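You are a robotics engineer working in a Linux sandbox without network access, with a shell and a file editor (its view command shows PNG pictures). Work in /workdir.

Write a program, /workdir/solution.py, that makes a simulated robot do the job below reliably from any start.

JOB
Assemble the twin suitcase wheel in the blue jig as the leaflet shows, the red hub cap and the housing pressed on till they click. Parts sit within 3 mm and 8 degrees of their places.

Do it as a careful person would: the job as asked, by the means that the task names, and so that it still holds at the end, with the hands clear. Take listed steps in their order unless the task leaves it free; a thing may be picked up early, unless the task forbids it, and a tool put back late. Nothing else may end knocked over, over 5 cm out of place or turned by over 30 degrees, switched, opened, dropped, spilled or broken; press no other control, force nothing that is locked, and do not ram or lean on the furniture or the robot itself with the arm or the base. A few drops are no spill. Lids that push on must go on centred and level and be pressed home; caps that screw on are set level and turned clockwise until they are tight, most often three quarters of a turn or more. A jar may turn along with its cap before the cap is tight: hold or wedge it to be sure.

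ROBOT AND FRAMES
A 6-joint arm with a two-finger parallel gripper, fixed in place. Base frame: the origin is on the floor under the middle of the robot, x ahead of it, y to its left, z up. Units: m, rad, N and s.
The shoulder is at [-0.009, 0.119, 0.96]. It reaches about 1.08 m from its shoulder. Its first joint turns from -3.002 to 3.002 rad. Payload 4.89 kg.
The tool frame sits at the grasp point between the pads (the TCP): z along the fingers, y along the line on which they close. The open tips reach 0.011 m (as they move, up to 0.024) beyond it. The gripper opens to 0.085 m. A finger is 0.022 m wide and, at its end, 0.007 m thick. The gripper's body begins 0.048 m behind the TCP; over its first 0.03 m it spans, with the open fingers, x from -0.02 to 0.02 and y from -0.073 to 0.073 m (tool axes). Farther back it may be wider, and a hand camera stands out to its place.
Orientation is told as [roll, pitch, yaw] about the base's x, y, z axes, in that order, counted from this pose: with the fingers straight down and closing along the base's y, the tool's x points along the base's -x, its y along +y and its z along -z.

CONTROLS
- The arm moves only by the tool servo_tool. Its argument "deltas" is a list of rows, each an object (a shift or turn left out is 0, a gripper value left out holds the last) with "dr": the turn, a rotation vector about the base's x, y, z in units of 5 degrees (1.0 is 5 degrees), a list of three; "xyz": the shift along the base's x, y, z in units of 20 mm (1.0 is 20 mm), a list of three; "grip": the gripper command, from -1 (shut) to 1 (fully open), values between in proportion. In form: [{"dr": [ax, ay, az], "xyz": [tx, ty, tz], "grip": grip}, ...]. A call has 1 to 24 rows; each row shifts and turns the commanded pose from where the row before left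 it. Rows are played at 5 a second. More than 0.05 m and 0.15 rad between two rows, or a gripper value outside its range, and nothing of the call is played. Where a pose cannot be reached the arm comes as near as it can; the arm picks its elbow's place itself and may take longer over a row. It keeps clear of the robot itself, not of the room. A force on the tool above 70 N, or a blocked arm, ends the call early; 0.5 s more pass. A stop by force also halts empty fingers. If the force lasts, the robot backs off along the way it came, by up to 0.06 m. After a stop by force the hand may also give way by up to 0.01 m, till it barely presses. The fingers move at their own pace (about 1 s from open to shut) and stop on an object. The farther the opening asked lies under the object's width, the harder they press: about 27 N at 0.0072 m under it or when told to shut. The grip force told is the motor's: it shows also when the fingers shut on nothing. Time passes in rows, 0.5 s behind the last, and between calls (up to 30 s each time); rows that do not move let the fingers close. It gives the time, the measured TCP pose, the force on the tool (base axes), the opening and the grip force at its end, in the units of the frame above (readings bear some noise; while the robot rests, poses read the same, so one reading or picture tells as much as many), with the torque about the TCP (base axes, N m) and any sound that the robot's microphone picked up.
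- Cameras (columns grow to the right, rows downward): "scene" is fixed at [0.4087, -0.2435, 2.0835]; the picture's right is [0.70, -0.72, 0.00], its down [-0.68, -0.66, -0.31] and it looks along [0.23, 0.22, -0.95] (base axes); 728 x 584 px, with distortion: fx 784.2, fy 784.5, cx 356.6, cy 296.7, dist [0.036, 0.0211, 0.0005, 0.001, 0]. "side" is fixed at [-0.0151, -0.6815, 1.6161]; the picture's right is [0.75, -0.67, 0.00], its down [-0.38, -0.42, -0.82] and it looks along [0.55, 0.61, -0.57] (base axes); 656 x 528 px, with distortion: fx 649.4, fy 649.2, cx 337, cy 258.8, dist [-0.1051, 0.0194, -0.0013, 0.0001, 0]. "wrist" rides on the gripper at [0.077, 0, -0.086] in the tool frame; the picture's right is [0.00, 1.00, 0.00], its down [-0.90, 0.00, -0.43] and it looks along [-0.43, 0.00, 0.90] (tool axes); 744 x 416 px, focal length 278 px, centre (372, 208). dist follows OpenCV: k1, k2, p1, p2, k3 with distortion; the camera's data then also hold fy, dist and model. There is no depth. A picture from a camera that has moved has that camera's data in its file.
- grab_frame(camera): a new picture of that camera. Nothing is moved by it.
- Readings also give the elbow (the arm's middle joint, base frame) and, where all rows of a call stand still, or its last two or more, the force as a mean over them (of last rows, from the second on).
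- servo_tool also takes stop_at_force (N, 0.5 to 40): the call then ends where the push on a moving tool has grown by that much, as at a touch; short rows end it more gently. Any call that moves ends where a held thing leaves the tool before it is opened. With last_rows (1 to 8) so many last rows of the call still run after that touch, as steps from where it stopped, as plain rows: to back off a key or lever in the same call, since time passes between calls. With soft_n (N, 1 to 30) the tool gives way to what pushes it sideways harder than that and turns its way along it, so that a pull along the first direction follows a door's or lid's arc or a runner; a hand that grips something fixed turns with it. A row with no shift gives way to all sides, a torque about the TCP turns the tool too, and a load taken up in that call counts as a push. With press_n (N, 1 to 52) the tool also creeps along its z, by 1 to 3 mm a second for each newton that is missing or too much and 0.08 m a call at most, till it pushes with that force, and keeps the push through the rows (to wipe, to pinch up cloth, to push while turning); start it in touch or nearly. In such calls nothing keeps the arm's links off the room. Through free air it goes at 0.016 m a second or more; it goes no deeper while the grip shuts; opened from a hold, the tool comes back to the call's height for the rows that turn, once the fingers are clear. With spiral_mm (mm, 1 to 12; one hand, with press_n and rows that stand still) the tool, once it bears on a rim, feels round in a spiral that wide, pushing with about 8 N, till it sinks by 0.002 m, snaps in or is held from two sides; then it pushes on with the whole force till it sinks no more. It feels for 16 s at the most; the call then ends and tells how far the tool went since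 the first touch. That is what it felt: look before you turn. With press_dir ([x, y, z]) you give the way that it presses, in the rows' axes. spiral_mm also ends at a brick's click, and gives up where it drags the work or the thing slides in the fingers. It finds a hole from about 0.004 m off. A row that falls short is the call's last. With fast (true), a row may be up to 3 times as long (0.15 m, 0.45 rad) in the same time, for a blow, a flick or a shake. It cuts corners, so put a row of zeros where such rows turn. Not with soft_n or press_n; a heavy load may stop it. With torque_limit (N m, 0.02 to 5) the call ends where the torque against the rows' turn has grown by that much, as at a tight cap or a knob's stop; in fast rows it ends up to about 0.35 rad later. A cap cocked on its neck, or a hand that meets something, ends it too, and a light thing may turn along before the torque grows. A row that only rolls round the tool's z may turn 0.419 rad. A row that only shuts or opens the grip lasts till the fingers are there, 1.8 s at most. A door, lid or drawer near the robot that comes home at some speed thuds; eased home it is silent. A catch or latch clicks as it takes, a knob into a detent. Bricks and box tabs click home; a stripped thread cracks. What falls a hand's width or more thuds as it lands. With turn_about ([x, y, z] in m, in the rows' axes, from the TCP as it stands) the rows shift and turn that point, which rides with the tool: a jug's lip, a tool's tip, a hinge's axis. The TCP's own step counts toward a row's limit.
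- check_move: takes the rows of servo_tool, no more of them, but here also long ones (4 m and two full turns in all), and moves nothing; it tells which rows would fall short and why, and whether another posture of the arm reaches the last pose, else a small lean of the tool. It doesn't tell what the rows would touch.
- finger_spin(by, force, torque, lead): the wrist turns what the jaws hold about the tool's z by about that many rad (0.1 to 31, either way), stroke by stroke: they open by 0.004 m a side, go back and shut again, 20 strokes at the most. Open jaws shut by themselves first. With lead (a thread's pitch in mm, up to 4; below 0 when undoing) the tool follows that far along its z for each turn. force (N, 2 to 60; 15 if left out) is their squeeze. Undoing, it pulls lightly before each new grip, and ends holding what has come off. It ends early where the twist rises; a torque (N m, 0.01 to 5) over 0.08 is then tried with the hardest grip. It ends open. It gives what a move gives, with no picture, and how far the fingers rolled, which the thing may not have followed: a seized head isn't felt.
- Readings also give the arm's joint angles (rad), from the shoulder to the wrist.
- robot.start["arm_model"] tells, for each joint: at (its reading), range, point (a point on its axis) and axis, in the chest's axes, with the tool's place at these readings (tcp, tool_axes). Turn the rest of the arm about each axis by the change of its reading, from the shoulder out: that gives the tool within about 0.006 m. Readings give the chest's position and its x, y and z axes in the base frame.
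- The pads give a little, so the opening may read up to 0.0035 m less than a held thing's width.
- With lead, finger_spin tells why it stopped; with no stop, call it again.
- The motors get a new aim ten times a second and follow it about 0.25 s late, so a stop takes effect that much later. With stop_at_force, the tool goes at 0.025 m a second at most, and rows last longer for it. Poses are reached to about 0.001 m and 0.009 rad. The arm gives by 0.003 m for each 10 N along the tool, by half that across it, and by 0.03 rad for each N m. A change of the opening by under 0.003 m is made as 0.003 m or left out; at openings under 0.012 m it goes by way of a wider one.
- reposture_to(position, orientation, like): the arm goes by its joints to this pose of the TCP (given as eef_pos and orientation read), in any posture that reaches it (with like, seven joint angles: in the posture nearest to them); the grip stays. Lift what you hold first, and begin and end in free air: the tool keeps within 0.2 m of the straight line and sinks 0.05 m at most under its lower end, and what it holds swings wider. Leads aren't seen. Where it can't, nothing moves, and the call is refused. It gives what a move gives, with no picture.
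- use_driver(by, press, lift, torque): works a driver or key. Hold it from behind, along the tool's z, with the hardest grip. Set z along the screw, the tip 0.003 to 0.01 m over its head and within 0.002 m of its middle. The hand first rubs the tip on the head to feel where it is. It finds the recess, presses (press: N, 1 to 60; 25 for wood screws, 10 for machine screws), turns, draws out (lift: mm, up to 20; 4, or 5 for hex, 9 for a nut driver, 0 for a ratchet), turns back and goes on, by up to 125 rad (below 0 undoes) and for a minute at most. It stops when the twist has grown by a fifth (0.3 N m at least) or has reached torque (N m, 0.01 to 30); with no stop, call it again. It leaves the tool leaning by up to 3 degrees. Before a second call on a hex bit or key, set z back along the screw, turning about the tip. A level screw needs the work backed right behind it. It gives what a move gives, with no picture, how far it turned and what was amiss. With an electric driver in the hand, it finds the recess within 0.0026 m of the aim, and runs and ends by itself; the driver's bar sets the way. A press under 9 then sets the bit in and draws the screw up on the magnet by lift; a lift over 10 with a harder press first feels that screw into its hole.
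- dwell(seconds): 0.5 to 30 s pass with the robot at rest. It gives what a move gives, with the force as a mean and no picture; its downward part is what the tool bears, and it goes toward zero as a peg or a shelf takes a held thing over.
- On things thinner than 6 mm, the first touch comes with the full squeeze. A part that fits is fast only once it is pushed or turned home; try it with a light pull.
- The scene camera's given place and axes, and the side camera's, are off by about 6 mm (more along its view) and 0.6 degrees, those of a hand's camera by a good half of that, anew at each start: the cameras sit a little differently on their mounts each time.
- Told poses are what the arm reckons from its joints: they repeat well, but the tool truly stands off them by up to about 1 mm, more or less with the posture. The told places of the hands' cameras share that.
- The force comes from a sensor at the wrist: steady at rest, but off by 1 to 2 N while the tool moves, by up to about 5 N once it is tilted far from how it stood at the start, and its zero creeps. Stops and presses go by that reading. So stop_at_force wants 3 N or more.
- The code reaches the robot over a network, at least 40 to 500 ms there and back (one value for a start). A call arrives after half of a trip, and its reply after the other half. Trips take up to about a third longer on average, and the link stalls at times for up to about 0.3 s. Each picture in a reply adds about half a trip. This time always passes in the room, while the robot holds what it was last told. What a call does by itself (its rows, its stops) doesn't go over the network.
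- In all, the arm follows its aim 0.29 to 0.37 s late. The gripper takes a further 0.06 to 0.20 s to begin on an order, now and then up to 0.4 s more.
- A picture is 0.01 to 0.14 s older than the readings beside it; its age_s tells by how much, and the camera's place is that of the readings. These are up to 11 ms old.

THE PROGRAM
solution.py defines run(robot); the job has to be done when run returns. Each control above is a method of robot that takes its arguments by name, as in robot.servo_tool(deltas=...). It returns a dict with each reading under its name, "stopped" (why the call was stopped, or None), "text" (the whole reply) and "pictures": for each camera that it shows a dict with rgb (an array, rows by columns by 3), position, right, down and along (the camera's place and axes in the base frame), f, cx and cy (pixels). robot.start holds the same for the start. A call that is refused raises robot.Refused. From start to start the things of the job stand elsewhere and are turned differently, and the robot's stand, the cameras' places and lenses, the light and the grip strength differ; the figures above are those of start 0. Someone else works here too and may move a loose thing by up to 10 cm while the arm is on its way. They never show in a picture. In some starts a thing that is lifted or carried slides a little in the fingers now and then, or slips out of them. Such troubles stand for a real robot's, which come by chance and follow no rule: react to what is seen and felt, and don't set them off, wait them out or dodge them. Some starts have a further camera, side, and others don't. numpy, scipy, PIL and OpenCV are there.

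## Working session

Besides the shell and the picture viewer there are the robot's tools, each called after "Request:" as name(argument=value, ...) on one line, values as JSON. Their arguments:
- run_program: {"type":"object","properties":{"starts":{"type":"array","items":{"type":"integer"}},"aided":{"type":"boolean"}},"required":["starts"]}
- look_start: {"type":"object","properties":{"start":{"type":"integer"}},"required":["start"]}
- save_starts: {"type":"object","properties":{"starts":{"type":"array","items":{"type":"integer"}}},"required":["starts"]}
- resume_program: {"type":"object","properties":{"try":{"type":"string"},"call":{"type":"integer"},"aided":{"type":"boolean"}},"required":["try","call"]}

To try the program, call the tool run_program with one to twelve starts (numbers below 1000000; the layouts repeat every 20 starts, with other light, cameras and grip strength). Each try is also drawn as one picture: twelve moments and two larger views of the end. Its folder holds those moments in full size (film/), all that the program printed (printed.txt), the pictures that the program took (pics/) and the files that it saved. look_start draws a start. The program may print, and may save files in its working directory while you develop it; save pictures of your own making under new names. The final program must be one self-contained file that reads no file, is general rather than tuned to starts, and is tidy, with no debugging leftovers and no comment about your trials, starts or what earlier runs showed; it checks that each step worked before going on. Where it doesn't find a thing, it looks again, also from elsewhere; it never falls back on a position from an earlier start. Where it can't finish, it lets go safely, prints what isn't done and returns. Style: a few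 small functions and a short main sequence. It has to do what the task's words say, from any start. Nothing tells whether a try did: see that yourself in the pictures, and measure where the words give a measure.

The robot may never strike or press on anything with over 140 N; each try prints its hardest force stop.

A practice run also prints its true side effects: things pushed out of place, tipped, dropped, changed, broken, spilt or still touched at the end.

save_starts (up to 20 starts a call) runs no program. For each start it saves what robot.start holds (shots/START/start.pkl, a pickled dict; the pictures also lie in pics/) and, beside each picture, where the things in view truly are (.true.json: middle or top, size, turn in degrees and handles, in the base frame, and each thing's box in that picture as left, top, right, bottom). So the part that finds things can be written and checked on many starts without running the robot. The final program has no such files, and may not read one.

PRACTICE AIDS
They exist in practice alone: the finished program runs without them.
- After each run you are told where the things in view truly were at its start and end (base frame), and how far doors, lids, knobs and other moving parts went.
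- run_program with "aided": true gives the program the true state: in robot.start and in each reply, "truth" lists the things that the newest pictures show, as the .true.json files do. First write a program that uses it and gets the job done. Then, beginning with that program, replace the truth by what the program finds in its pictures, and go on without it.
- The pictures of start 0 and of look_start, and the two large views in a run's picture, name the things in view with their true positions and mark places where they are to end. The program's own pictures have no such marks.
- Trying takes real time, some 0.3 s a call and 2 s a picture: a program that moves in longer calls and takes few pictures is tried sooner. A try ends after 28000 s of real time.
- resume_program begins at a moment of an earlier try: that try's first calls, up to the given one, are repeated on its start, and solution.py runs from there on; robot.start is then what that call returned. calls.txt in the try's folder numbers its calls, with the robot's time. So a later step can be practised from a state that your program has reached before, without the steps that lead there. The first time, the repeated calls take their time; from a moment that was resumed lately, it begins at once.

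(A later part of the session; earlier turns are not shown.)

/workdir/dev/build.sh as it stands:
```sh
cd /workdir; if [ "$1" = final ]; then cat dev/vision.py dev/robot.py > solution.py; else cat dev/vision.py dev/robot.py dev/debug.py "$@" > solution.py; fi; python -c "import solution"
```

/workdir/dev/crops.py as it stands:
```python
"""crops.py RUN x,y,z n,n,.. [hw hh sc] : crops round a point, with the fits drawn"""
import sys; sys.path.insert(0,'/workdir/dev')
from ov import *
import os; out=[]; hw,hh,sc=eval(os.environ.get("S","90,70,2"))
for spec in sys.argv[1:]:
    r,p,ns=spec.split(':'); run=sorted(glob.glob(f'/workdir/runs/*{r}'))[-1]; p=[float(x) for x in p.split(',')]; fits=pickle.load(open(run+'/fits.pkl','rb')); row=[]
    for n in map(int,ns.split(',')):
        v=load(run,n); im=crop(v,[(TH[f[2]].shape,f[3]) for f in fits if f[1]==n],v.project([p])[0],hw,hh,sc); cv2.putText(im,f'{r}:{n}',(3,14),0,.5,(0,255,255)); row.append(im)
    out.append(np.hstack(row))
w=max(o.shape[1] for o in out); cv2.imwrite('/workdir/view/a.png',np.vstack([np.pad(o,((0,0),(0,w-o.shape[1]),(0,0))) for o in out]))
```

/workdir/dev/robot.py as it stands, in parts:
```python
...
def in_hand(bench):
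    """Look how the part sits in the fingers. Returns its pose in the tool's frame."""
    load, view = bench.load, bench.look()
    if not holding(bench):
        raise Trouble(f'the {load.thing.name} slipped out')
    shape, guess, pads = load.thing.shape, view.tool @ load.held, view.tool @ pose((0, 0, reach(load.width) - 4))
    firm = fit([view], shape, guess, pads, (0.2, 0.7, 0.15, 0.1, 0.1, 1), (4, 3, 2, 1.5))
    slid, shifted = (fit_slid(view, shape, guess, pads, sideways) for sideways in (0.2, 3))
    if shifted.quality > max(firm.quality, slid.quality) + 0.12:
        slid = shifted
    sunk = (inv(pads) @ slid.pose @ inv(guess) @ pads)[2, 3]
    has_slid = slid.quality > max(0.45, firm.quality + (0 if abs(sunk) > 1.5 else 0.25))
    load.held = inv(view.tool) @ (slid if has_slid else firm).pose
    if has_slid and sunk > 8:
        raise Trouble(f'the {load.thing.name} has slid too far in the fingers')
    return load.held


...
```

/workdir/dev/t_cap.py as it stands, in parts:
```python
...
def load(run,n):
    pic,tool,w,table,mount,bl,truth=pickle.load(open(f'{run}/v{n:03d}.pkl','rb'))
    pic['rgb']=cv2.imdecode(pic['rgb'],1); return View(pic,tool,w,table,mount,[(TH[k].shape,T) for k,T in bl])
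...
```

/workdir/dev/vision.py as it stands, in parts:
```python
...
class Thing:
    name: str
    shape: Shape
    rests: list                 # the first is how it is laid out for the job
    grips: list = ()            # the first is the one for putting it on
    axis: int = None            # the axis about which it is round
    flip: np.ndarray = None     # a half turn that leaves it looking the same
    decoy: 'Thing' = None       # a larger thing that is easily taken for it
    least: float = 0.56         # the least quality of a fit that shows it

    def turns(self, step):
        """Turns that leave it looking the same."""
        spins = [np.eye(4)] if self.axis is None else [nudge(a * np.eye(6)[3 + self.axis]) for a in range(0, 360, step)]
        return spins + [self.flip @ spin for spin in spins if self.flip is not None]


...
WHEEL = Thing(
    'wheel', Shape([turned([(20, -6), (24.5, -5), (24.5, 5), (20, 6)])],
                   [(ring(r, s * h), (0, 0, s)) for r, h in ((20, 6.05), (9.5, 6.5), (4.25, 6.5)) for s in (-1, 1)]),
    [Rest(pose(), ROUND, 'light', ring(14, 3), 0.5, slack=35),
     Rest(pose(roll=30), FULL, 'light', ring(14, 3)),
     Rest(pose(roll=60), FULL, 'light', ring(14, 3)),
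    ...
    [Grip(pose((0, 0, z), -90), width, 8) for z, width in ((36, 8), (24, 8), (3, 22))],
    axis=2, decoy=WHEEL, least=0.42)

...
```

```bash
cd /workdir && n=$(grep -n "would not go on" runs/033_start201/log.txt | cut -d: -f1); sed -n "$((n-48)),$((n+8))p" runs/033_start201/log.txt | grep -v "mv #" | cut -c1-200; grep -h "^MEAS\|^PLAN\|left the tool'\|^SLID\|^short" runs/033_start210/log.txt runs/033_start200/log.txt | cut -c1-130
```

```text
MEAS v27 fork q=0.74 c=[ 797.  -202.6  768.9] ypr=[ 7. -0.  0.]  low=11.7 66s
PLAN [-83.   0.   0.] w 32 cost 0.67 final 0s
  do #121 pick {'grip': 46} t=234.2 p=[ 800.9 -212.2  874.2] a=[-82.5  -0.2  -0.1] F=[0.2, -0.3, 0.4] w=46.0 
FIT pick v28 fork q=0.72 moved=[-0.  -0.4 -0.5][ 0. -0. -0.] c=[ 797.  -203.   768.4] ypr=[ 7. -0.  0.] 
  do #125 pick {'stop_at_force': 6} t=239.6 p=[ 801.3 -212.2  788.7] a=[-82.5  -0.2  -0.1] F=[0.9, 0.8, 1.3] w=46.0 
  do #126 pick {'grip': 0} t=240.8 p=[ 801.4 -212.2  788.7] a=[-82.5  -0.2  -0.1] F=[0.8, 0.6, 1.5] w=32.0 
FIT in_hand v29 fork q=0.69 moved=[0.1 1.  0.2][ 0.  -0.   0.1] c=[729.9 -16.7 861.3] ypr=[-0. -0.  0.] 
FIT in_hand v30 fork q=0.70 moved=[-0.1  0.3  0.2][ 0.   0.  -0.2] c=[729.  -16.4 820.9] ypr=[-0.  0.  0.] 
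  do #139 put_on {'stop_at_force': 6} t=260.1 p=[730.6 -27.1 821. ] a=[-90.3   0.1   0.3] F=[0.9, -1.2, 0.0] w=31.6 ['stopped in row 14: FS']
FIT in_hand v31 fork q=0.46 moved=[-0.5  0.  -0.1][ 0.   0.1 -1. ] c=[727.1 -16.2 821.6] ypr=[ 1. -0. -0.] 
  do #145 put_on {'stop_at_force': 6} t=270.0 p=[731.  -25.8 821.2] a=[-90.9  -0.3   0.2] F=[0.1, 0.2, 0.6] w=31.6 ['stopped in row 14: FS']
FIT in_hand v32 fork q=0.45 moved=[-0.2 -0.2 -0.1][ 0.   0.1 -0.4] c=[727.3 -16.  821.2] ypr=[ 0. -0. -0.] 
  do #151 put_on {'stop_at_force': 6} t=280.1 p=[732.6 -26.  818.4] a=[-91.4  -0.4   0.2] F=[0.4, -0.8, 0.3] w=31.6 ['stopped in row 14: FS']
FIT in_hand v33 fork q=0.45 moved=[0.2 0.2 0.1][ 0.  0. -0.] c=[727.5 -15.4 821.7] ypr=[-0. -0. -0.] 
  do #157 put_on {'stop_at_force': 6} t=290.3 p=[729.7 -24.2 823.6] a=[-90.3  -5.3   0.2] F=[2.1, -1.0, -0.8] w=31.6 ['stopped in row 13: FS']
FIT in_hand v34 fork q=0.47 moved=[-0.7 -0.  -0.3][ 0.   0.1 -0.5] c=[727.3 -15.9 821.5] ypr=[1. 0. 0.] 
  do #163 put_on {'stop_at_force': 6} t=300.4 p=[731.6 -24.6 820.7] a=[-90.3  -5.    0. ] F=[1.2, -0.8, 0.0] w=31.6 ['stopped in row 14: FS']
FIT in_hand v35 fork q=0.43 moved=[-0.3  0.3 -0.1][ 0.   0.1 -0.4] c=[727.8 -15.5 821.9] ypr=[0. 0. 0.] 
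  do #169 put_on {'stop_at_force': 6} t=311.7 p=[731.  -22.2 813.4] a=[-90.8  -5.4   0.2] F=[0.3, -0.6, -0.7] w=31.6 ['stopped in row 19: FS']
Trying again: the fork would not go on
  chk every row is in reach
  do #175 lowered {'stop_at_force': 5} t=325.5 p=[729.7 206.9 787.4] a=[ -0.2 -10.3  15. ] F=[0.8, -0.3, 1.2] w=31.6 
  do #176 lowered {'stop_at_force': 4} t=327.6 p=[729.6 207.2 777.1] a=[ -0.2 -10.3  15. ] F=[1.2, 1.1, 2.3] w=31.6 
  do #177 release {'grip': 46} t=328.8 p=[730.1 207.1 776.2] a=[ -0.2 -10.3  15. ] F=[0.9, 0.6, 1.2] w=46.4 
MEAS v13 axle pin q=0.89 c=[731.5  82.  766.8] ypr=[ 0. -0. -0.]  low=0.0 32s
PLAN [ 0. -0. -0.] w 8 cost 0.07 final 0s
MEAS v25 axle pin q=0.92 c=[680.6  35.1 766.7] ypr=[-0. -0. -0.]  low=0.0 31s
PLAN [-30.  -0.  -0.] w 8 cost 0.18 final 0s
  do #112 lift  t=218.6 p=[680.7  35.2 879.5] a=[-29.9  -0.1   0.3] F=[1.0, 0.8, -0.2] w=0.0 ['stopped in row 6: the held thing le
MEAS v40 axle pin q=0.63 c=[658.8  -0.5 748.4] ypr=[ -31. -180.  -81.]  low=0.0 33s
PLAN [ 59. -20.   0.] w 8 cost 1.63 down 1.39 [-0. 70.  0.] off 0.10 7s
  do #171 lowered  t=337.8 p=[677.1 119.5 872. ] a=[-68.3  19.4  -0.1] F=[-0.1, -1.4, -0.2] w=0.0 ['heard: thud', 'stopped in row 
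MEAS v55 axle pin q=0.67 c=[638.5 162.5 748.4] ypr=[-146.  180.  -81.]  low=0.0 25s
PLAN [-56. -20.  -0.] w 8 cost 1.90 down 1.39 [-0. 70.  0.] off 0.08 8s
  do #228 lowered  t=457.4 p=[689.3 174.4 872.5] a=[25.7  5.9  0.2] F=[1.1, -0.6, 0.3] w=0.0 ['stopped in row 14: the held thing l
MEAS v70 axle pin q=0.68 c=[630.7 163.1 748.4] ypr=[ -75. -180.  -81.]  low=0.0 23s
PLAN [ 15. -20.   0.] w 8 cost 1.91 down 1.39 [-0. 70. -0.] off 0.10 2s
MEAS v74 axle pin q=0.88 c=[730.3 162.6 766.7] ypr=[-0. -0. -0.]  low=0.0 12s
PLAN [-0. -0. -0.] w 8 cost 0.18 final 0s
short 0.1
MEAS v81 wheel q=0.96 c=[824.   75.2 747.3] ypr=[ 0. -0. -0.]  low=0.5 48s
PLAN [ 0. -0. -0.] w 49.5 cost 0.07 final 0s
short 0.0
MEAS v88 fork q=0.74 c=[ 864.2 -276.   768.3] ypr=[-13.  -0.   0.]  low=11.6 44s
PLAN [-103.    0.    0.] w 32 cost 0.90 final 0s
short 0.1
MEAS v95 wheel q=0.96 c=[870.2 -39.9 747.3] ypr=[ 0. -0. -0.]  low=0.6 16s
PLAN [ 0. -0. -0.] w 49.5 cost 0.21 final 0s
short 0.7
MEAS v102 hub cap q=1.00 c=[ 693.2 -146.2  746.6] ypr=[ 0. -0. -0.]  low=0.4 5s
PLAN [ 0. -0. -0.] w 21.5 cost 0.11 final 0s
short 1.4
MEAS v110 thrust bearing q=0.82 c=[ 785.9 -253.1  763.4] ypr=[-13.   0.  -0.]  low=6.2 12s
PLAN [-103.   -0.   -0.] w 33 cost 0.54 final 0s
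short 0.3
MEAS v117 housing q=0.83 c=[ 660.9 -232.8  760.8] ypr=[20.  0.  0.]  low=0.1 14s
PLAN [-70.   0.  -0.] w 45 cost 0.32 final 0s
  do #549 put_on  t=1144.9 p=[ 752.4 -159.6  870.3] a=[-85.5   0.1   0. ] F=[0.4, -0.1, 0.0] w=18.7 ['stopped in row 5: the held t
MEAS v129 housing q=0.75 c=[ 703.8 -211.6  764.1] ypr=[ 35.  90. -20.]  low=0.1 15s
PLAN [ 35. -10. -20.] w 31 cost 2.39 down 1.40 [ 0. 70. -0.] off 0.47 2s
MEAS v133 housing q=0.82 c=[724.4 161.4 761.1] ypr=[90.  0.  0.]  low=0.4 13s
PLAN [-0.  0. -0.] w 45 cost 0.04 final 0s
SLID q=0.87 [-1.5 -0.2  0.1] [ 0.  -2.3  0.3]
short 0.4
MEAS v13 axle pin q=0.87 c=[733.5 332.5 767. ] ypr=[ 0. -0. -0.]  low=0.2 32s
PLAN [-15.  -0.  -0.] w 8 cost 0.32 final 0s
short -0.2
MEAS v20 wheel q=0.93 c=[893.7 175.1 747.5] ypr=[ 0. -0. -0.]  low=0.7 42s
PLAN [ 0. -0. -0.] w 49.5 cost 0.25 final 0s
short 0.4
MEAS v27 fork q=0.69 c=[ 825.5 -177.4  768.8] ypr=[-1. -0. -0.]  low=12.0 127s
PLAN [-91.  -0.   0.] w 32 cost 0.73 final 0s
short 0.3
MEAS v34 wheel q=0.94 c=[609.3 142.8 747.2] ypr=[ 0. -0. -0.]  low=0.3 54s
PLAN [ 0. -0. -0.] w 49.5 cost 0.14 final 0s
short 0.2
MEAS v41 hub cap q=0.98 c=[ 895.3 -120.6  746.7] ypr=[0. 0. 0.]  low=0.4 17s
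PLAN [0. 0. 0.] w 21.5 cost 0.61 final 0s
short 1.0
MEAS v49 thrust bearing q=0.87 c=[ 744.3 -172.4  763.6] ypr=[-0. -0.  0.]  low=6.3 28s
PLAN [-90.   0.   0.] w 33 cost 0.62 final 0s
  do #244 put_on  t=519.0 p=[772.5 -66.8 870.4] a=[-90.4  -0.3   0. ] F=[-0.5, -0.2, 0.3] w=0.0 ['stopped in row 4: the held thing
MEAS v61 thrust bearing q=0.68 c=[ 756.6 -158.1  758.3] ypr=[ 40.  40. -90.]  low=12.4 56s
PLAN [ -0. -20.   0.] w 33 cost 1.81 down 1.23 [-0. 70.  0.] off 0.40 11s
MEAS v65 thrust bearing q=0.82 c=[684.1 260.5 758.2] ypr=[-1.  0. -0.]  low=0.9 9s
PLAN [-91.  -0.  -0.] w 33 cost 0.37 final 0s
  do #317 lift  t=677.9 p=[684.2 255.7 791.8] a=[-91.4  -0.    0. ] F=[-0.1, 0.6, -0.3] w=0.0 ['stopped in row 4: the held thing l
MEAS v81 thrust bearing q=0.75 c=[687.3 284.7 746.3] ypr=[106. 106. -90.]  low=0.5 15s
PLAN [ 30. -20.   0.] w 33 cost 1.81 down 1.23 [-0. 70.  0.] off 0.50 2s
MEAS v85 thrust bearing q=0.82 c=[751.4 233.5 758.3] ypr=[ 0. -0.  0.]  low=1.0 7s
PLAN [-90.   0.   0.] w 33 cost 0.26 final 0s
short -1.1
MEAS v92 housing q=0.81 c=[680.4 -39.  760.8] ypr=[-3.  0.  0.]  low=0.0 16s
PLAN [-93.   0.  -0.] w 45 cost 0.38 final 0s
  do #448 put_on {'stop_at_force': 6} t=950.0 p=[780.9  -3.6 795.9] a=[-90.2  -0.   -0.1] F=[-0.5, 0.1, -0.4] w=22.3 ['stopped in 
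MEAS v110 housing q=0.79 c=[778.8 -19.5 756.3] ypr=[ 142. -146.   90.]  low=0.0 11s
PLAN [ 87. -20.  -0.] w 45 cost 1.65 down 1.23 [-0. 70. -0.] off 0.10 1s
MEAS v114 housing q=0.84 c=[681.3 167.5 757.2] ypr=[ 78.  76. -90.]  low=0.9 13s
PLAN [-89. -20.  -0.] w 58 cost 1.53 down 1.23 [-0. 70. -0.] off 0.00 1s
MEAS v118 housing q=0.78 c=[680.7 153.9 760.8] ypr=[-180.   -0.    0.]  low=0.0 15s
PLAN [90.  0.  0.] w 45 cost 0.77 final 0s
short 0.7
```

```bash
cd /workdir && grep "FIT in_hand\|FIT find_jig\|^short" runs/033_start201/log.txt | cut -c1-120; S=100,90,3 python dev/crops.py 033_start201:728,-16,861:29 033_start201:728,-16,821:30,31,34; python - <<'E'
import cv2,numpy as np
im=cv2.imread('/workdir/view/a.png'); h=im.shape[0]//2
cv2.imwrite('/workdir/view/a.png',np.hstack([im[:h,:600],im[h:,:1200]]))
E
```

```text
FIT find_jig v10 jig q=0.86 moved=[-3.1  0.9  1.2][ 0.  -0.1 -0.1] c=[720.4  10.4 741.2] ypr=[-0. -0.  0.] 
FIT in_hand v15 axle pin q=0.87 moved=[0.2 0.6 0.1][-0. -0. -0.] c=[721.3  10.2 833.9] ypr=[ 0.  0. -0.] 
FIT in_hand v16 axle pin q=0.92 moved=[-0.1 -0.  -0. ][ 0. -0.  0.] c=[720.3  10.3 794.2] ypr=[-0.  0. -0.] 
short -0.1
FIT in_hand v22 wheel q=0.86 moved=[ 0.   0.6 -0. ][-0.  0. -0.] c=[721.2  10.3 862.3] ypr=[ 0. -0.  0.] 
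FIT in_hand v23 wheel q=0.86 moved=[ 0.4 -0.1  0.2][-0.   0.  -0.2] c=[721.2  10.6 821.2] ypr=[ 0. -0.  0.] 
short 0.0
FIT in_hand v29 fork q=0.69 moved=[0.1 1.  0.2][ 0.  -0.   0.1] c=[729.9 -16.7 861.3] ypr=[-0. -0.  0.] 
FIT in_hand v30 fork q=0.70 moved=[-0.1  0.3  0.2][ 0.   0.  -0.2] c=[729.  -16.4 820.9] ypr=[-0.  0.  0.] 
FIT in_hand v31 fork q=0.46 moved=[-0.5  0.  -0.1][ 0.   0.1 -1. ] c=[727.1 -16.2 821.6] ypr=[ 1. -0. -0.] 
FIT in_hand v32 fork q=0.45 moved=[-0.2 -0.2 -0.1][ 0.   0.1 -0.4] c=[727.3 -16.  821.2] ypr=[ 0. -0. -0.] 
FIT in_hand v33 fork q=0.45 moved=[0.2 0.2 0.1][ 0.  0. -0.] c=[727.5 -15.4 821.7] ypr=[-0. -0. -0.] 
FIT in_hand v34 fork q=0.47 moved=[-0.7 -0.  -0.3][ 0.   0.1 -0.5] c=[727.3 -15.9 821.5] ypr=[1. 0. 0.] 
FIT in_hand v35 fork q=0.43 moved=[-0.3  0.3 -0.1][ 0.   0.1 -0.4] c=[727.8 -15.5 821.9] ypr=[0. 0. 0.] 
FIT in_hand v48 fork q=0.69 moved=[0.5 0.4 0.1][-0.  -0.1  0.7] c=[729.5 -15.3 860.9] ypr=[-1. -0. -0.] 
FIT in_hand v49 fork q=0.77 moved=[-0.1 -0.  -0.1][-0.  0. -0.] c=[728.6 -16.  821. ] ypr=[-0. -0. -0.] 
short 0.0
FIT in_hand v55 wheel q=0.86 moved=[0.3 0.7 0.3][-0.   0.1  0. ] c=[721.3  10.3 861. ] ypr=[ 0. -0.  0.] 
FIT in_hand v56 wheel q=0.84 moved=[-0.1 -0.1  0.1][-0.   0.1  0.1] c=[720.3  10.2 821.3] ypr=[ 0. -0.  0.] 
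short 0.1
FIT in_hand v62 hub cap q=0.95 moved=[0.1 0.6 0. ][ 0. -0.  0.] c=[720.4   9.7 861.2] ypr=[-0.  0. -0.] 
FIT in_hand v63 hub cap q=0.94 moved=[-0.  -0.2 -0.1][ 0. -0.  0.] c=[720.   10.6 821.7] ypr=[-0.  0. -0.] 
short 1.7
FIT in_hand v70 thrust bearing q=0.82 moved=[0.1 0.6 0. ][ 0. -0.  0.] c=[731.8 -79.5 807.3] ypr=[ 0. -0. -0.] 
FIT in_hand v71 thrust bearing q=0.82 moved=[0. 0. 0.][ 0.  -0.   0.2] c=[730.9 -65.3 782.4] ypr=[-0. -0. -0.] 
short -0.3
FIT in_hand v77 housing q=0.73 moved=[0.2 0.5 0. ][ 0.  -0.  -0.3] c=[732.2 -90.4 807.2] ypr=[ 0. -0.  0.] 
FIT in_hand v78 housing q=0.70 moved=[-0.1 -0.2 -0.1][ 0.  0. -0.] c=[730.7 -75.5 782.3] ypr=[ 0. -0.  0.] 
short 0.6
```

View /workdir/view/a.png

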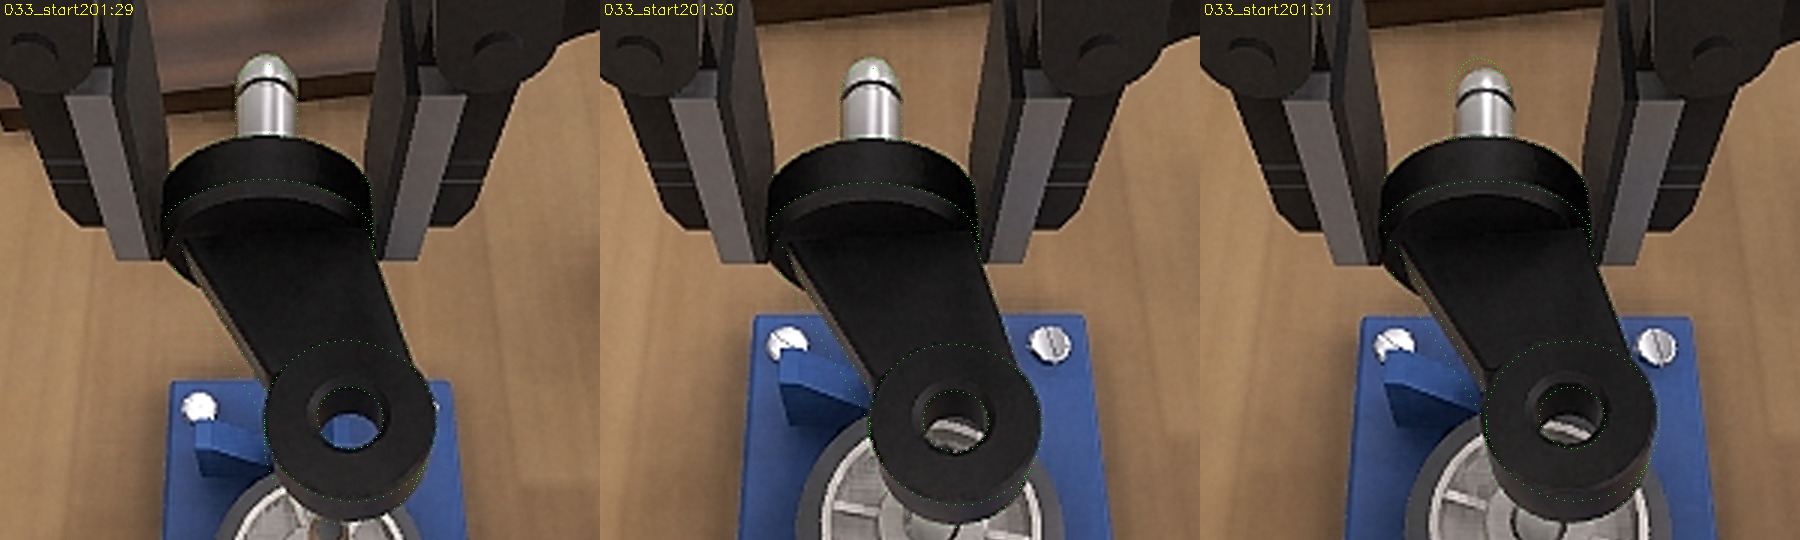

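```bash
cd /workdir && python - <<'E'
s=open('dev/robot.py').read()
s=s.replace("if has_slid and sunk > 8:","if has_slid and sunk > load.thing.play:")
open('dev/robot.py','w').write(s)
v=open('dev/vision.py').read()
v=v.replace('''    least: float = 0.56         # the least quality of a fit that shows it
''','''    least: float = 0.56         # the least quality of a fit that shows it
    play: float = 8             # how far it may slide in the fingers and still be put on
''').replace("axis=2, decoy=WHEEL, least=0.42)","axis=2, decoy=WHEEL, least=0.42, play=15)")
open('dev/vision.py','w').write(v)
E
sh dev/build.sh; cp dev/robot.py dev/robot_v6.py; cp dev/vision.py dev/vision_v6.py
```

```text
(no output)
```

Request:
run_program(starts=[212,213,214,215,216,217,218,219,227,230,220,225])

```text
start 212: the program ran to its end; ended at 1102 s after 595 calls; force stops 0; side effects: none; picture: runs/034_start212/film.png
truly, at the start (base frame, m): axle pin middle [0.829, 0.112, 0.766], turned -100.0 degrees; suitcase wheel middle [0.863, -0.094, 0.746], turned -8.0 degrees; suitcase wheel middle [0.83, 0.233, 0.746], turned 72.0 degrees; wheel fork middle [0.887, -0.214, 0.768], turned -2.0 degrees; thrust bearing middle [0.806, -0.205, 0.763], turned -2.0 degrees; hub cap middle [0.748, 0.297, 0.746], turned -150.0 degrees; wheel housing middle [0.704, -0.098, 0.76], turned -28.0 degrees; roll of webbing middle [0.64, 0.455, 0.75], turned -90.0 degrees; white card box left front ear middle [0.618, 0.646, 0.741], turned to -0.0 degrees (shut 90.0, open 0.0); packet of rings middle [0.765, 0.45, 0.75], turned 4.0 degrees
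truly, at the end (base frame, m): axle pin middle [0.77, 0.011, 0.782], turned -12.0 degrees; suitcase wheel middle [0.77, 0.011, 0.794], turned -98.0 degrees; suitcase wheel middle [0.77, 0.01, 0.768], turned -19.0 degrees; wheel fork middle [0.778, -0.016, 0.781], turned 0.0 degrees; thrust bearing middle [0.781, -0.032, 0.781], turned 0.0 degrees; hub cap middle [0.77, 0.011, 0.807], turned 136.0 degrees; wheel housing middle [0.781, -0.053, 0.781], turned 0.0 degrees; fork rest middle [0.846, -0.207, 0.751], turned -92.0 degrees; leaflet middle [1.085, 0.032, 0.873], turned -89.0 degrees
truly, parts that move: white card box left front ear turns from 90 (shut) to 0 (open) degrees: -0 at the start, -0 to -0 on the way, -0 at the end; stapler arm turns from 0 (shut) to 9 (open) degrees: -0 at the start, -0 to -0 on the way, -0 at the end; white card box inner wall turns from 90 (shut) to 0 (open) degrees: -0 at the start, -0 to -0 on the way, -0 at the end; white card box wall top turns from 90 (shut) to 0 (open) degrees: -0 at the start, -0 to -0 on the way, -0 at the end; white card box front wall turns from 90 (shut) to 0 (open) degrees: -0 at the start, -0 to -0 on the way, -0 at the end; white card box right front ear turns from 90 (shut) to 0 (open) degrees: -0 at the start, -0 to -0 on the way, -0 at the end
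Trying again: stopped in row 8: the held thing left the tool; the commanded pose is now the measured one
Trying again: stopped in row 5: the held thing left the tool; the commanded pose is now the measured one
Trying again: stopped in row 6: the held thing left the tool; the commanded pose is now the measured one

start 213: the program ran to its end; ended at 750 s after 397 calls; force stops 0; side effects: none; picture: runs/034_start213/film.png
truly, at the start (base frame, m): axle pin middle [0.823, 0.184, 0.766], turned -114.0 degrees; suitcase wheel middle [0.572, 0.118, 0.746], turned 102.0 degrees; suitcase wheel middle [0.795, 0.016, 0.746], turned 138.0 degrees; wheel fork middle [0.764, -0.122, 0.768], turned -2.0 degrees; thrust bearing middle [0.683, -0.114, 0.763], turned -2.0 degrees; hub cap middle [0.61, 0.033, 0.746], turned 30.0 degrees; wheel housing middle [0.542, 0.009, 0.76], turned -5.0 degrees; fork rest middle [0.723, -0.116, 0.751], turned -92.0 degrees
truly, at the end (base frame, m): axle pin middle [0.72, 0.061, 0.782], turned 168.0 degrees; suitcase wheel middle [0.72, 0.061, 0.794], turned 99.0 degrees; suitcase wheel middle [0.72, 0.061, 0.768], turned 46.0 degrees; wheel fork middle [0.728, 0.034, 0.781], turned 0.0 degrees; thrust bearing middle [0.731, 0.019, 0.781], turned 0.0 degrees; hub cap middle [0.72, 0.061, 0.807], turned -61.0 degrees; wheel housing middle [0.731, -0.002, 0.781], turned 0.0 degrees; fork rest middle [0.723, -0.116, 0.751], turned -92.0 degrees; leaflet middle [1.003, -0.052, 0.873], turned -106.0 degrees
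truly, parts that move: stapler arm turns from 0 (shut) to 9 (open) degrees: -0 at the start, -0 to -0 on the way, -0 at the end
Trying again: the wheel has moved or was missed
Trying again: stopped in row 4: the held thing left the tool; the commanded pose is now the measured one

start 214: the program ran to its end; ended at 622 s after 299 calls; force stops 0; side effects: none; picture: runs/034_start214/film.png
truly, at the start (base frame, m): axle pin middle [0.553, 0.347, 0.766], turned 32.0 degrees; suitcase wheel middle [0.595, 0.003, 0.746], turned 84.0 degrees; suitcase wheel middle [0.715, 0.326, 0.746], turned 26.0 degrees; wheel fork middle [0.699, -0.136, 0.768], turned -5.0 degrees; thrust bearing middle [0.619, -0.124, 0.763], turned -5.0 degrees; hub cap middle [0.489, -0.179, 0.746], turned -154.0 degrees; wheel housing middle [0.482, -0.009, 0.76], turned 10.0 degrees; fork rest middle [0.658, -0.127, 0.751], turned -95.0 degrees
truly, at the end (base frame, m): axle pin middle [0.67, 0.111, 0.782], turned -42.0 degrees; suitcase wheel middle [0.67, 0.111, 0.794], turned -7.0 degrees; suitcase wheel middle [0.67, 0.111, 0.769], turned -64.0 degrees; wheel fork middle [0.678, 0.084, 0.781], turned 0.0 degrees; thrust bearing middle [0.681, 0.069, 0.781], turned 0.0 degrees; hub cap middle [0.67, 0.111, 0.807], turned 162.0 degrees; wheel housing middle [0.681, 0.048, 0.781], turned 0.0 degrees; fork rest middle [0.658, -0.127, 0.751], turned -95.0 degrees; leaflet middle [0.918, 0.093, 0.873], turned -103.0 degrees
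truly, parts that move: white card box inner wall turns from 90 (shut) to 0 (open) degrees: -0 at the start, -0 to -0 on the way, -0 at the end; white card box wall top turns from 90 (shut) to 0 (open) degrees: -0 at the start, -0 to -0 on the way, -0 at the end; white card box front wall turns from 90 (shut) to 0 (open) degrees: -0 at the start, -0 to -0 on the way, -0 at the end; white card box right front ear turns from 90 (shut) to 0 (open) degrees: -0 at the start, -0 to -0 on the way, -0 at the end; stapler arm turns from 0 (shut) to 9 (open) degrees: -0 at the start, -0 to -0 on the way, -0 at the end

start 215: the program ran to its end; ended at 636 s after 342 calls; force stops 0; side effects: none; picture: runs/034_start215/film.png
truly, at the start (base frame, m): axle pin middle [0.549, -0.165, 0.766], turned -21.0 degrees; suitcase wheel middle [0.637, 0.03, 0.746], turned 87.0 degrees; suitcase wheel middle [0.573, 0.112, 0.746], turned 166.0 degrees; wheel fork middle [0.816, -0.22, 0.768], turned 14.0 degrees; thrust bearing middle [0.736, -0.235, 0.763], turned 14.0 degrees; hub cap middle [0.819, 0.099, 0.746], turned -48.0 degrees; wheel housing middle [0.588, -0.23, 0.76], turned 10.0 degrees
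truly, at the end (base frame, m): axle pin middle [0.72, -0.039, 0.782], turned -105.0 degrees; suitcase wheel middle [0.72, -0.04, 0.794], turned 12.0 degrees; suitcase wheel middle [0.72, -0.04, 0.769], turned 77.0 degrees; wheel fork middle [0.728, -0.066, 0.781], turned 0.0 degrees; thrust bearing middle [0.731, -0.081, 0.781], turned 0.0 degrees; hub cap middle [0.72, -0.039, 0.807], turned -136.0 degrees; wheel housing middle [0.731, -0.102, 0.781], turned 0.0 degrees; fork rest middle [0.775, -0.225, 0.751], turned -76.0 degrees; leaflet middle [0.995, -0.129, 0.873], turned -84.0 degrees
truly, parts that move: stapler arm turns from 0 (shut) to 9 (open) degrees: -0 at the start, -0 to -0 on the way, -0 at the end; white card box inner wall turns from 90 (shut) to 0 (open) degrees: -0 at the start, -0 to -0 on the way, -0 at the end
Trying again: the wheel has moved or was missed

start 216: the program ran to its end; ended at 566 s after 303 calls; force stops 0; side effects: none; picture: runs/034_start216/film.png
truly, at the start (base frame, m): axle pin middle [0.86, 0.068, 0.766], turned 64.0 degrees; suitcase wheel middle [0.621, 0.151, 0.746], turned 55.0 degrees; suitcase wheel middle [0.886, 0.226, 0.746], turned 97.0 degrees; wheel fork middle [0.831, -0.063, 0.768], turned 3.0 degrees; thrust bearing middle [0.75, -0.061, 0.763], turned 3.0 degrees; hub cap middle [0.913, 0.029, 0.746], turned -177.0 degrees; wheel housing middle [0.641, 0.035, 0.76], turned 21.0 degrees; roll of webbing middle [0.64, 0.555, 0.75], turned -90.0 degrees; packet of rings middle [0.765, 0.55, 0.75], turned 4.0 degrees
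truly, at the end (base frame, m): axle pin middle [0.77, 0.11, 0.782], turned -28.0 degrees; suitcase wheel middle [0.77, 0.11, 0.794], turned -34.0 degrees; suitcase wheel middle [0.77, 0.11, 0.768], turned 5.0 degrees; wheel fork middle [0.778, 0.084, 0.781], turned 0.0 degrees; thrust bearing middle [0.781, 0.068, 0.781], turned 0.0 degrees; hub cap middle [0.77, 0.11, 0.807], turned 92.0 degrees; wheel housing middle [0.781, 0.047, 0.781], turned 0.0 degrees; fork rest middle [0.79, -0.06, 0.751], turned -87.0 degrees; leaflet middle [1.077, 0.126, 0.873], turned -99.0 degrees
truly, parts that move: stapler arm turns from 0 (shut) to 9 (open) degrees: -0 at the start, -0 to -0 on the way, -0 at the end

start 217: the program ran to its end; ended at 741 s after 393 calls; force stops 0; side effects: none; picture: runs/034_start217/film.png
truly, at the start (base frame, m): axle pin middle [0.649, 0.12, 0.766], turned 148.0 degrees; suitcase wheel middle [0.529, 0.013, 0.746], turned 43.0 degrees; suitcase wheel middle [0.563, -0.101, 0.746], turned 18.0 degrees; wheel fork middle [0.706, -0.208, 0.768], turned 8.0 degrees; thrust bearing middle [0.624, -0.214, 0.763], turned 8.0 degrees; hub cap middle [0.485, -0.092, 0.746], turned -80.0 degrees; wheel housing middle [0.483, -0.17, 0.76], turned -2.0 degrees
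truly, at the end (base frame, m): axle pin middle [0.67, 0.01, 0.782], turned 73.0 degrees; suitcase wheel middle [0.67, 0.011, 0.794], turned 19.0 degrees; suitcase wheel middle [0.67, 0.01, 0.769], turned -72.0 degrees; wheel fork middle [0.678, -0.016, 0.781], turned 0.0 degrees; thrust bearing middle [0.681, -0.032, 0.781], turned 0.0 degrees; hub cap middle [0.67, 0.011, 0.807], turned -136.0 degrees; wheel housing middle [0.681, -0.053, 0.781], turned 0.0 degrees; fork rest middle [0.664, -0.209, 0.751], turned -82.0 degrees; leaflet middle [0.935, -0.101, 0.873], turned -95.0 degrees
truly, parts that move: stapler arm turns from 0 (shut) to 9 (open) degrees: -0 at the start, -0 to -0 on the way, -0 at the end
Trying again: stopped in row 9: the held thing left the tool; the commanded pose is now the measured one
Trying again: stopped in row 4: the held thing left the tool; the commanded pose is now the measured one

start 218: the program ran to its end; ended at 617 s after 341 calls; force stops 0; side effects: none; picture: runs/034_start218/film.png
truly, at the start (base frame, m): axle pin middle [0.742, -0.023, 0.766], turned 137.0 degrees; suitcase wheel middle [0.699, 0.261, 0.746], turned 157.0 degrees; suitcase wheel middle [0.494, 0.021, 0.746], turned 101.0 degrees; wheel fork middle [0.739, -0.12, 0.768], turned 2.0 degrees; thrust bearing middle [0.657, -0.118, 0.763], turned 2.0 degrees; hub cap middle [0.676, 0.327, 0.746], turned -63.0 degrees; wheel housing middle [0.529, -0.098, 0.76], turned -26.0 degrees
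truly, at the end (base frame, m): axle pin middle [0.67, 0.111, 0.782], turned 48.0 degrees; suitcase wheel middle [0.67, 0.111, 0.769], turned 67.0 degrees; suitcase wheel middle [0.67, 0.11, 0.794], turned 58.0 degrees; wheel fork middle [0.678, 0.084, 0.781], turned 0.0 degrees; thrust bearing middle [0.681, 0.068, 0.781], turned 0.0 degrees; hub cap middle [0.67, 0.111, 0.807], turned -131.0 degrees; wheel housing middle [0.681, 0.047, 0.781], turned 0.0 degrees; fork rest middle [0.697, -0.116, 0.751], turned -88.0 degrees; leaflet middle [0.922, 0.092, 0.873], turned -87.0 degrees
truly, parts that move: white card box inner wall turns from 90 (shut) to 0 (open) degrees: -0 at the start, -0 to -0 on the way, -0 at the end; stapler arm turns from 0 (shut) to 9 (open) degrees: -0 at the start, -0 to -0 on the way, -0 at the end; white card box wall top turns from 90 (shut) to 0 (open) degrees: -0 at the start, -0 to -0 on the way, -0 at the end; white card box front wall turns from 90 (shut) to 0 (open) degrees: -0 at the start, -0 to -0 on the way, -0 at the end; white card box right front ear turns from 90 (shut) to 0 (open) degrees: -0 at the start, -0 to -0 on the way, -0 at the end; white card box left front ear turns from 90 (shut) to 0 (open) degrees: -0 at the start, -0 to -0 on the way, -0 at the end
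Trying again: the hub cap has moved or was missed

start 219: the program ran to its end; ended at 683 s after 362 calls; force stops 0; side effects: none; picture: runs/034_start219/film.png
truly, at the start (base frame, m): axle pin middle [0.676, 0.233, 0.766], turned -70.0 degrees; suitcase wheel middle [0.535, 0.214, 0.746], turned 10.0 degrees; suitcase wheel middle [0.494, 0.066, 0.746], turned 2.0 degrees; wheel fork middle [0.773, -0.013, 0.768], turned 21.0 degrees; thrust bearing middle [0.695, -0.037, 0.763], turned 21.0 degrees; hub cap middle [0.596, 0.328, 0.746], turned 175.0 degrees; wheel housing middle [0.531, -0.03, 0.76], turned -36.0 degrees; roll of webbing middle [0.54, 0.555, 0.75], turned -90.0 degrees; packet of rings middle [0.665, 0.55, 0.75], turned 4.0 degrees
truly, at the end (base frame, m): axle pin middle [0.67, 0.11, 0.782], turned -161.0 degrees; suitcase wheel middle [0.67, 0.11, 0.769], turned -80.0 degrees; suitcase wheel middle [0.67, 0.11, 0.794], turned -43.0 degrees; wheel fork middle [0.678, 0.084, 0.781], turned 0.0 degrees; thrust bearing middle [0.681, 0.068, 0.781], turned 0.0 degrees; hub cap middle [0.67, 0.11, 0.807], turned 85.0 degrees; wheel housing middle [0.681, 0.047, 0.781], turned 0.0 degrees; fork rest middle [0.733, -0.023, 0.751], turned -69.0 degrees; leaflet middle [0.961, 0.074, 0.873], turned -88.0 degrees
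truly, parts that move: white card box inner wall turns from 90 (shut) to 0 (open) degrees: -0 at the start, -0 to -0 on the way, -0 at the end; white card box wall top turns from 90 (shut) to 0 (open) degrees: -0 at the start, -0 to -0 on the way, -0 at the end; white card box left front ear turns from 90 (shut) to 0 (open) degrees: -0 at the start, -0 to -0 on the way, -0 at the end; white card box front wall turns from 90 (shut) to 0 (open) degrees: -0 at the start, -0 to -0 on the way, -0 at the end; white card box right front ear turns from 90 (shut) to 0 (open) degrees: -0 at the start, -0 to -0 on the way, -0 at the end
Trying again: the housing has slid too far in the fingers

start 227: the program ran to its end; ended at 1082 s after 590 calls; force stops 0; side effects: none; picture: runs/034_start227/film.png
truly, at the start (base frame, m): axle pin middle [0.795, 0.031, 0.766], turned 110.0 degrees; suitcase wheel middle [0.751, 0.246, 0.746], turned -58.0 degrees; suitcase wheel middle [0.494, 0.107, 0.746], turned -10.0 degrees; wheel fork middle [0.735, -0.089, 0.768], turned -1.0 degrees; thrust bearing middle [0.654, -0.082, 0.763], turned -1.0 degrees; hub cap middle [0.6, -0.212, 0.746], turned 16.0 degrees; wheel housing middle [0.539, -0.117, 0.76], turned 2.0 degrees; roll of webbing middle [0.54, 0.555, 0.75], turned -90.0 degrees; packet of rings middle [0.665, 0.55, 0.75], turned 4.0 degrees
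truly, at the end (base frame, m): axle pin middle [0.67, 0.11, 0.782], turned 75.0 degrees; suitcase wheel middle [0.67, 0.11, 0.769], turned -116.0 degrees; suitcase wheel middle [0.67, 0.11, 0.794], turned -50.0 degrees; wheel fork middle [0.678, 0.084, 0.781], turned 0.0 degrees; thrust bearing middle [0.681, 0.068, 0.781], turned 0.0 degrees; hub cap middle [0.67, 0.11, 0.807], turned -76.0 degrees; wheel housing middle [0.681, 0.047, 0.781], turned -180.0 degrees; fork rest middle [0.694, -0.083, 0.751], turned -91.0 degrees; leaflet middle [0.967, 0.201, 0.873], turned -95.0 degrees
truly, parts that move: stapler arm turns from 0 (shut) to 9 (open) degrees: -0 at the start, -0 to -0 on the way, -0 at the end; white card box inner wall turns from 90 (shut) to 0 (open) degrees: -0 at the start, -0 to -0 on the way, -0 at the end
Trying again: stopped in row 4: the held thing left the tool; the commanded pose is now the measured one
Trying again: stopped in row 5: the held thing left the tool; the commanded pose is now the measured one
Trying again: the wheel has moved or was missed
Trying again: stopped in row 7: the held thing left the tool; the commanded pose is now the measured one

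start 230: the program ran to its end; ended at 712 s after 351 calls; force stops 0; side effects: none; picture: runs/034_start230/film.png
truly, at the start (base frame, m): axle pin middle [0.732, 0.082, 0.766], turned 47.0 degrees; suitcase wheel middle [0.871, -0.04, 0.746], turned 157.0 degrees; suitcase wheel middle [0.824, 0.075, 0.746], turned 79.0 degrees; wheel fork middle [0.865, -0.277, 0.768], turned -13.0 degrees; thrust bearing middle [0.787, -0.253, 0.763], turned -13.0 degrees; hub cap middle [0.694, -0.146, 0.746], turned -121.0 degrees; wheel housing middle [0.661, -0.232, 0.76], turned 20.0 degrees
truly, at the end (base frame, m): axle pin middle [0.77, -0.039, 0.782], turned -44.0 degrees; suitcase wheel middle [0.77, -0.039, 0.769], turned 97.0 degrees; suitcase wheel middle [0.77, -0.039, 0.794], turned -151.0 degrees; wheel fork middle [0.778, -0.066, 0.781], turned 0.0 degrees; thrust bearing middle [0.781, -0.081, 0.781], turned 0.0 degrees; hub cap middle [0.77, -0.039, 0.807], turned 164.0 degrees; wheel housing middle [0.781, -0.102, 0.781], turned 0.0 degrees; fork rest middle [0.826, -0.262, 0.751], turned -103.0 degrees; leaflet middle [1.075, -0.126, 0.873], turned -90.0 degrees
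truly, parts that move: stapler arm turns from 0 (shut) to 9 (open) degrees: -0 at the start, -0 to -0 on the way, -0 at the end; white card box inner wall turns from 90 (shut) to 0 (open) degrees: -0 at the start, -0 to -0 on the way, -0 at the end
Trying again: stopped in row 8: the held thing left the tool; the commanded pose is now the measured one

start 220: the program ran to its end; ended at 608 s after 302 calls; force stops 0; side effects: none; picture: runs/034_start220/film.png
truly, at the start (base frame, m): axle pin middle [0.733, 0.333, 0.766], turned 91.0 degrees; suitcase wheel middle [0.894, 0.175, 0.746], turned 126.0 degrees; suitcase wheel middle [0.609, 0.143, 0.746], turned 150.0 degrees; wheel fork middle [0.826, -0.178, 0.768], turned 0.0 degrees; thrust bearing middle [0.745, -0.172, 0.763], turned 0.0 degrees; hub cap middle [0.895, -0.12, 0.746], turned 17.0 degrees; wheel housing middle [0.68, -0.038, 0.76], turned -3.0 degrees
truly, at the end (base frame, m): axle pin middle [0.77, 0.061, 0.782], turned 15.0 degrees; suitcase wheel middle [0.77, 0.061, 0.769], turned 47.0 degrees; suitcase wheel middle [0.77, 0.061, 0.794], turned 60.0 degrees; wheel fork middle [0.778, 0.034, 0.781], turned 0.0 degrees; thrust bearing middle [0.781, 0.019, 0.781], turned 0.0 degrees; hub cap middle [0.77, 0.061, 0.807], turned -74.0 degrees; wheel housing middle [0.781, -0.002, 0.781], turned 0.0 degrees; fork rest middle [0.785, -0.173, 0.751], turned -90.0 degrees; leaflet middle [1.062, -0.038, 0.873], turned -87.0 degrees
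truly, parts that move: white card box inner wall turns from 90 (shut) to 0 (open) degrees: -0 at the start, -0 to -0 on the way, -0 at the end; white card box wall top turns from 90 (shut) to 0 (open) degrees: -0 at the start, -0 to -0 on the way, -0 at the end; white card box front wall turns from 90 (shut) to 0 (open) degrees: -0 at the start, -0 to -0 on the way, -0 at the end; white card box right front ear turns from 90 (shut) to 0 (open) degrees: -0 at the start, -0 to -0 on the way, -0 at the end; stapler arm turns from 0 (shut) to 9 (open) degrees: -0 at the start, -0 to -0 on the way, -0 at the end

start 225: the program ran to its end; ended at 561 s after 307 calls; force stops 0; side effects: none; picture: runs/034_start225/film.png
truly, at the start (base frame, m): axle pin middle [0.691, 0.291, 0.766], turned -128.0 degrees; suitcase wheel middle [0.565, 0.298, 0.746], turned -19.0 degrees; suitcase wheel middle [0.837, 0.225, 0.746], turned 158.0 degrees; wheel fork middle [0.765, -0.037, 0.768], turned 11.0 degrees; thrust bearing middle [0.684, -0.047, 0.763], turned 11.0 degrees; hub cap middle [0.772, 0.052, 0.746], turned 160.0 degrees; wheel housing middle [0.556, 0.098, 0.76], turned 28.0 degrees; roll of webbing middle [0.59, 0.605, 0.75], turned -90.0 degrees
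truly, at the end (base frame, m): axle pin middle [0.72, 0.16, 0.782], turned 141.0 degrees; suitcase wheel middle [0.72, 0.16, 0.769], turned -109.0 degrees; suitcase wheel middle [0.72, 0.161, 0.794], turned 68.0 degrees; wheel fork middle [0.728, 0.134, 0.781], turned 0.0 degrees; thrust bearing middle [0.731, 0.118, 0.781], turned 0.0 degrees; hub cap middle [0.72, 0.16, 0.807], turned 70.0 degrees; wheel housing middle [0.731, 0.097, 0.781], turned 0.0 degrees; fork rest middle [0.724, -0.04, 0.751], turned -79.0 degrees; leaflet middle [1.034, 0.222, 0.873], turned -82.0 degrees
truly, parts that move: stapler arm turns from 0 (shut) to 9 (open) degrees: -0 at the start, -0 to -0 on the way, -0 at the end
```

```bash
cd /workdir && for r in runs/031_start191 runs/033_start209 runs/034_start213 runs/034_start215 runs/034_start218 runs/034_start227; do echo == $r; grep "^MEAS\|FIT pick\|stop_at_force.*pick\| pick {'stop\|^Trying" $r/log.txt | grep -B3 -A1 "was missed" | cut -c1-140; done; grep -h "left the tool'" runs/034*/log.txt | cut -c1-130
```

```text
== runs/031_start191
  do #130 pick {'stop_at_force': 6} t=263.6 p=[ 817.3 -229.9  788.1] a=[-111.     0.    -0.1] F=[0.0, 0.2, 0.4] w=46.4 
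MEAS v34 wheel q=0.93 c=[ 616.5 -137.   747.3] ypr=[-0. -0.  0.]  low=0.8 59s
FIT pick v35 wheel q=0.01 moved=[-0.1 -0.8  0.4][ 0. -0.  0.] c=[ 617.3 -137.1  747.7] ypr=[90. -0. -0.] 
Trying again: the wheel has moved or was missed
MEAS v46 wheel q=0.93 c=[ 555.7 -197.6  747.1] ypr=[ 0. -0.  0.]  low=0.6 23s
== runs/033_start209
MEAS v41 hub cap q=1.00 c=[588.4  22.6 746.7] ypr=[-0.  0.  0.]  low=0.7 12s
FIT pick v42 hub cap q=0.99 moved=[-0.1 -0.1 -0. ][-0. -0.  0.] c=[588.6  22.5 746.6] ypr=[90. -0.  0.] 
  do #195 pick {'stop_at_force': 6} t=432.2 p=[588.3  22.7 767.1] a=[ 0.1 -0.2 -0. ] F=[-0.7, 0.2, 0.9] w=35.2 
Trying again: the hub cap has moved or was missed
MEAS v53 hub cap q=0.99 c=[516.7 -44.1 746.6] ypr=[ 0. -0.  0.]  low=0.6 15s
== runs/034_start213
  do #126 pick {'stop_at_force': 6} t=251.7 p=[ 766.7 -131.7  787.5] a=[-92.6  -0.    0.2] F=[-0.7, 0.7, 0.0] w=46.3 
MEAS v34 wheel q=0.90 c=[572.2 117.6 747.5] ypr=[ 0. -0. -0.]  low=0.7 76s
FIT pick v35 wheel q=0.02 moved=[-0.2  0.1 -0. ][ 0.  0. -0.] c=[572.  117.4 747.4] ypr=[90.  0. -0.] 
Trying again: the wheel has moved or was missed
MEAS v46 wheel q=0.88 c=[529.1  88.1 747.2] ypr=[-0. -0. -0.]  low=0.4 43s
== runs/034_start215
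MEAS v20 wheel q=0.94 c=[635.9  30.1 747.7] ypr=[ 0. -0.  0.]  low=0.8 49s
FIT pick v21 wheel q=0.93 moved=[0.1 0.3 0.4][-0. -0. -0.] c=[635.6  30.1 748.1] ypr=[90. -0. -0.] 
  do #89 pick {'stop_at_force': 6} t=154.3 p=[635.8  30.  764.1] a=[-0.3  0.2  0.1] F=[-0.1, -0.6, -0.5] w=63.1 
Trying again: the wheel has moved or was missed
MEAS v32 wheel q=0.93 c=[572.4 111.6 747.6] ypr=[ 0. -0. -0.]  low=0.7 61s
== runs/034_start218
MEAS v41 hub cap q=0.99 c=[675.5 327.4 746.7] ypr=[ 0.  0. -0.]  low=0.5 31s
FIT pick v42 hub cap q=1.00 moved=[-0.2 -0.3 -0.1][-0.  0. -0.] c=[675.9 327.3 746.6] ypr=[90.  0. -0.] 
  do #191 pick {'stop_at_force': 6} t=365.2 p=[675.5 327.5 767.6] a=[ 0.   0.3 -0.2] F=[0.0, 0.1, -0.1] w=36.0 
Trying again: the hub cap has moved or was missed
MEAS v53 hub cap q=0.99 c=[607.  335.5 746.9] ypr=[ 0. -0.  0.]  low=0.8 17s
== runs/034_start227
MEAS v63 wheel q=0.92 c=[751.7 246.2 747.2] ypr=[-0. -0. -0.]  low=0.6 39s
FIT pick v64 wheel q=0.90 moved=[ 0.2 -0.1  0.3][-0.  0. -0.] c=[751.8 246.4 747.5] ypr=[90.  0. -0.] 
  do #260 pick {'stop_at_force': 6} t=476.9 p=[751.2 246.6 770.6] a=[-0.2 -0.1 -0.2] F=[0.0, 0.7, 0.1] w=63.1 ['stopped in row 12: FS']
Trying again: the wheel has moved or was missed
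MEAS v75 wheel q=0.90 c=[783.4 195.3 747. ] ypr=[-0. -0. -0.]  low=0.4 21s
  do #60 put_on  t=96.2 p=[791.8  47.4 887.9] a=[-57.6  -0.    0.3] F=[-0.2, 0.0, -0.2] w=0.0 ['stopped in row 8: the held thing l
  do #282 put_on  t=540.5 p=[756.8 184.3 868.8] a=[-35.5   0.1   0.1] F=[0.6, -0.2, -0.4] w=0.0 ['heard: thud', 'stopped in row 5:
  do #388 lift  t=731.2 p=[669.1 210.6 868.2] a=[ -0. -20.   0.] F=[-0.2, 0.1, 0.0] w=0.0 ['stopped in row 6: the held thing left 
  do #206 put_on  t=411.4 p=[615.3  75.4 867.6] a=[-65.1   0.1  -0.4] F=[-1.1, 0.6, -0.3] w=20.3 ['heard: thud', 'stopped in row 4
  do #93 put_on  t=165.6 p=[624.8  10.6 871.3] a=[-61.   -0.1   0.1] F=[-0.2, 0.0, -0.2] w=14.1 ['heard: thud', 'stopped in row 9:
  do #175 lift  t=339.5 p=[ 710.2 -217.   807.3] a=[-81.9   0.3   0.1] F=[-0.1, -0.3, 1.7] w=0.0 ['stopped in row 4: the held thin
  do #60 put_on  t=100.2 p=[760.6  52.9 888. ] a=[-25.2  -0.4  -0. ] F=[0.3, -0.5, -0.1] w=0.0 ['heard: thud', 'stopped in row 4: 
  do #124 lift  t=212.2 p=[764.4  76.6 841.1] a=[-62.5 -20.   -0. ] F=[-0.7, 0.1, -0.9] w=0.0 ['stopped in row 5: the held thing l
  do #496 put_on  t=909.6 p=[681.5  10.  868.6] a=[-90.    0.1   0.2] F=[0.1, 0.0, -1.0] w=34.0 ['heard: thud', 'stopped in row 7:
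  do #171 put_on  t=363.8 p=[791.1   6.2 869.4] a=[-55.3  -0.    0.2] F=[0.1, 0.4, -0.1] w=17.2 ['stopped in row 8: the held thing
```

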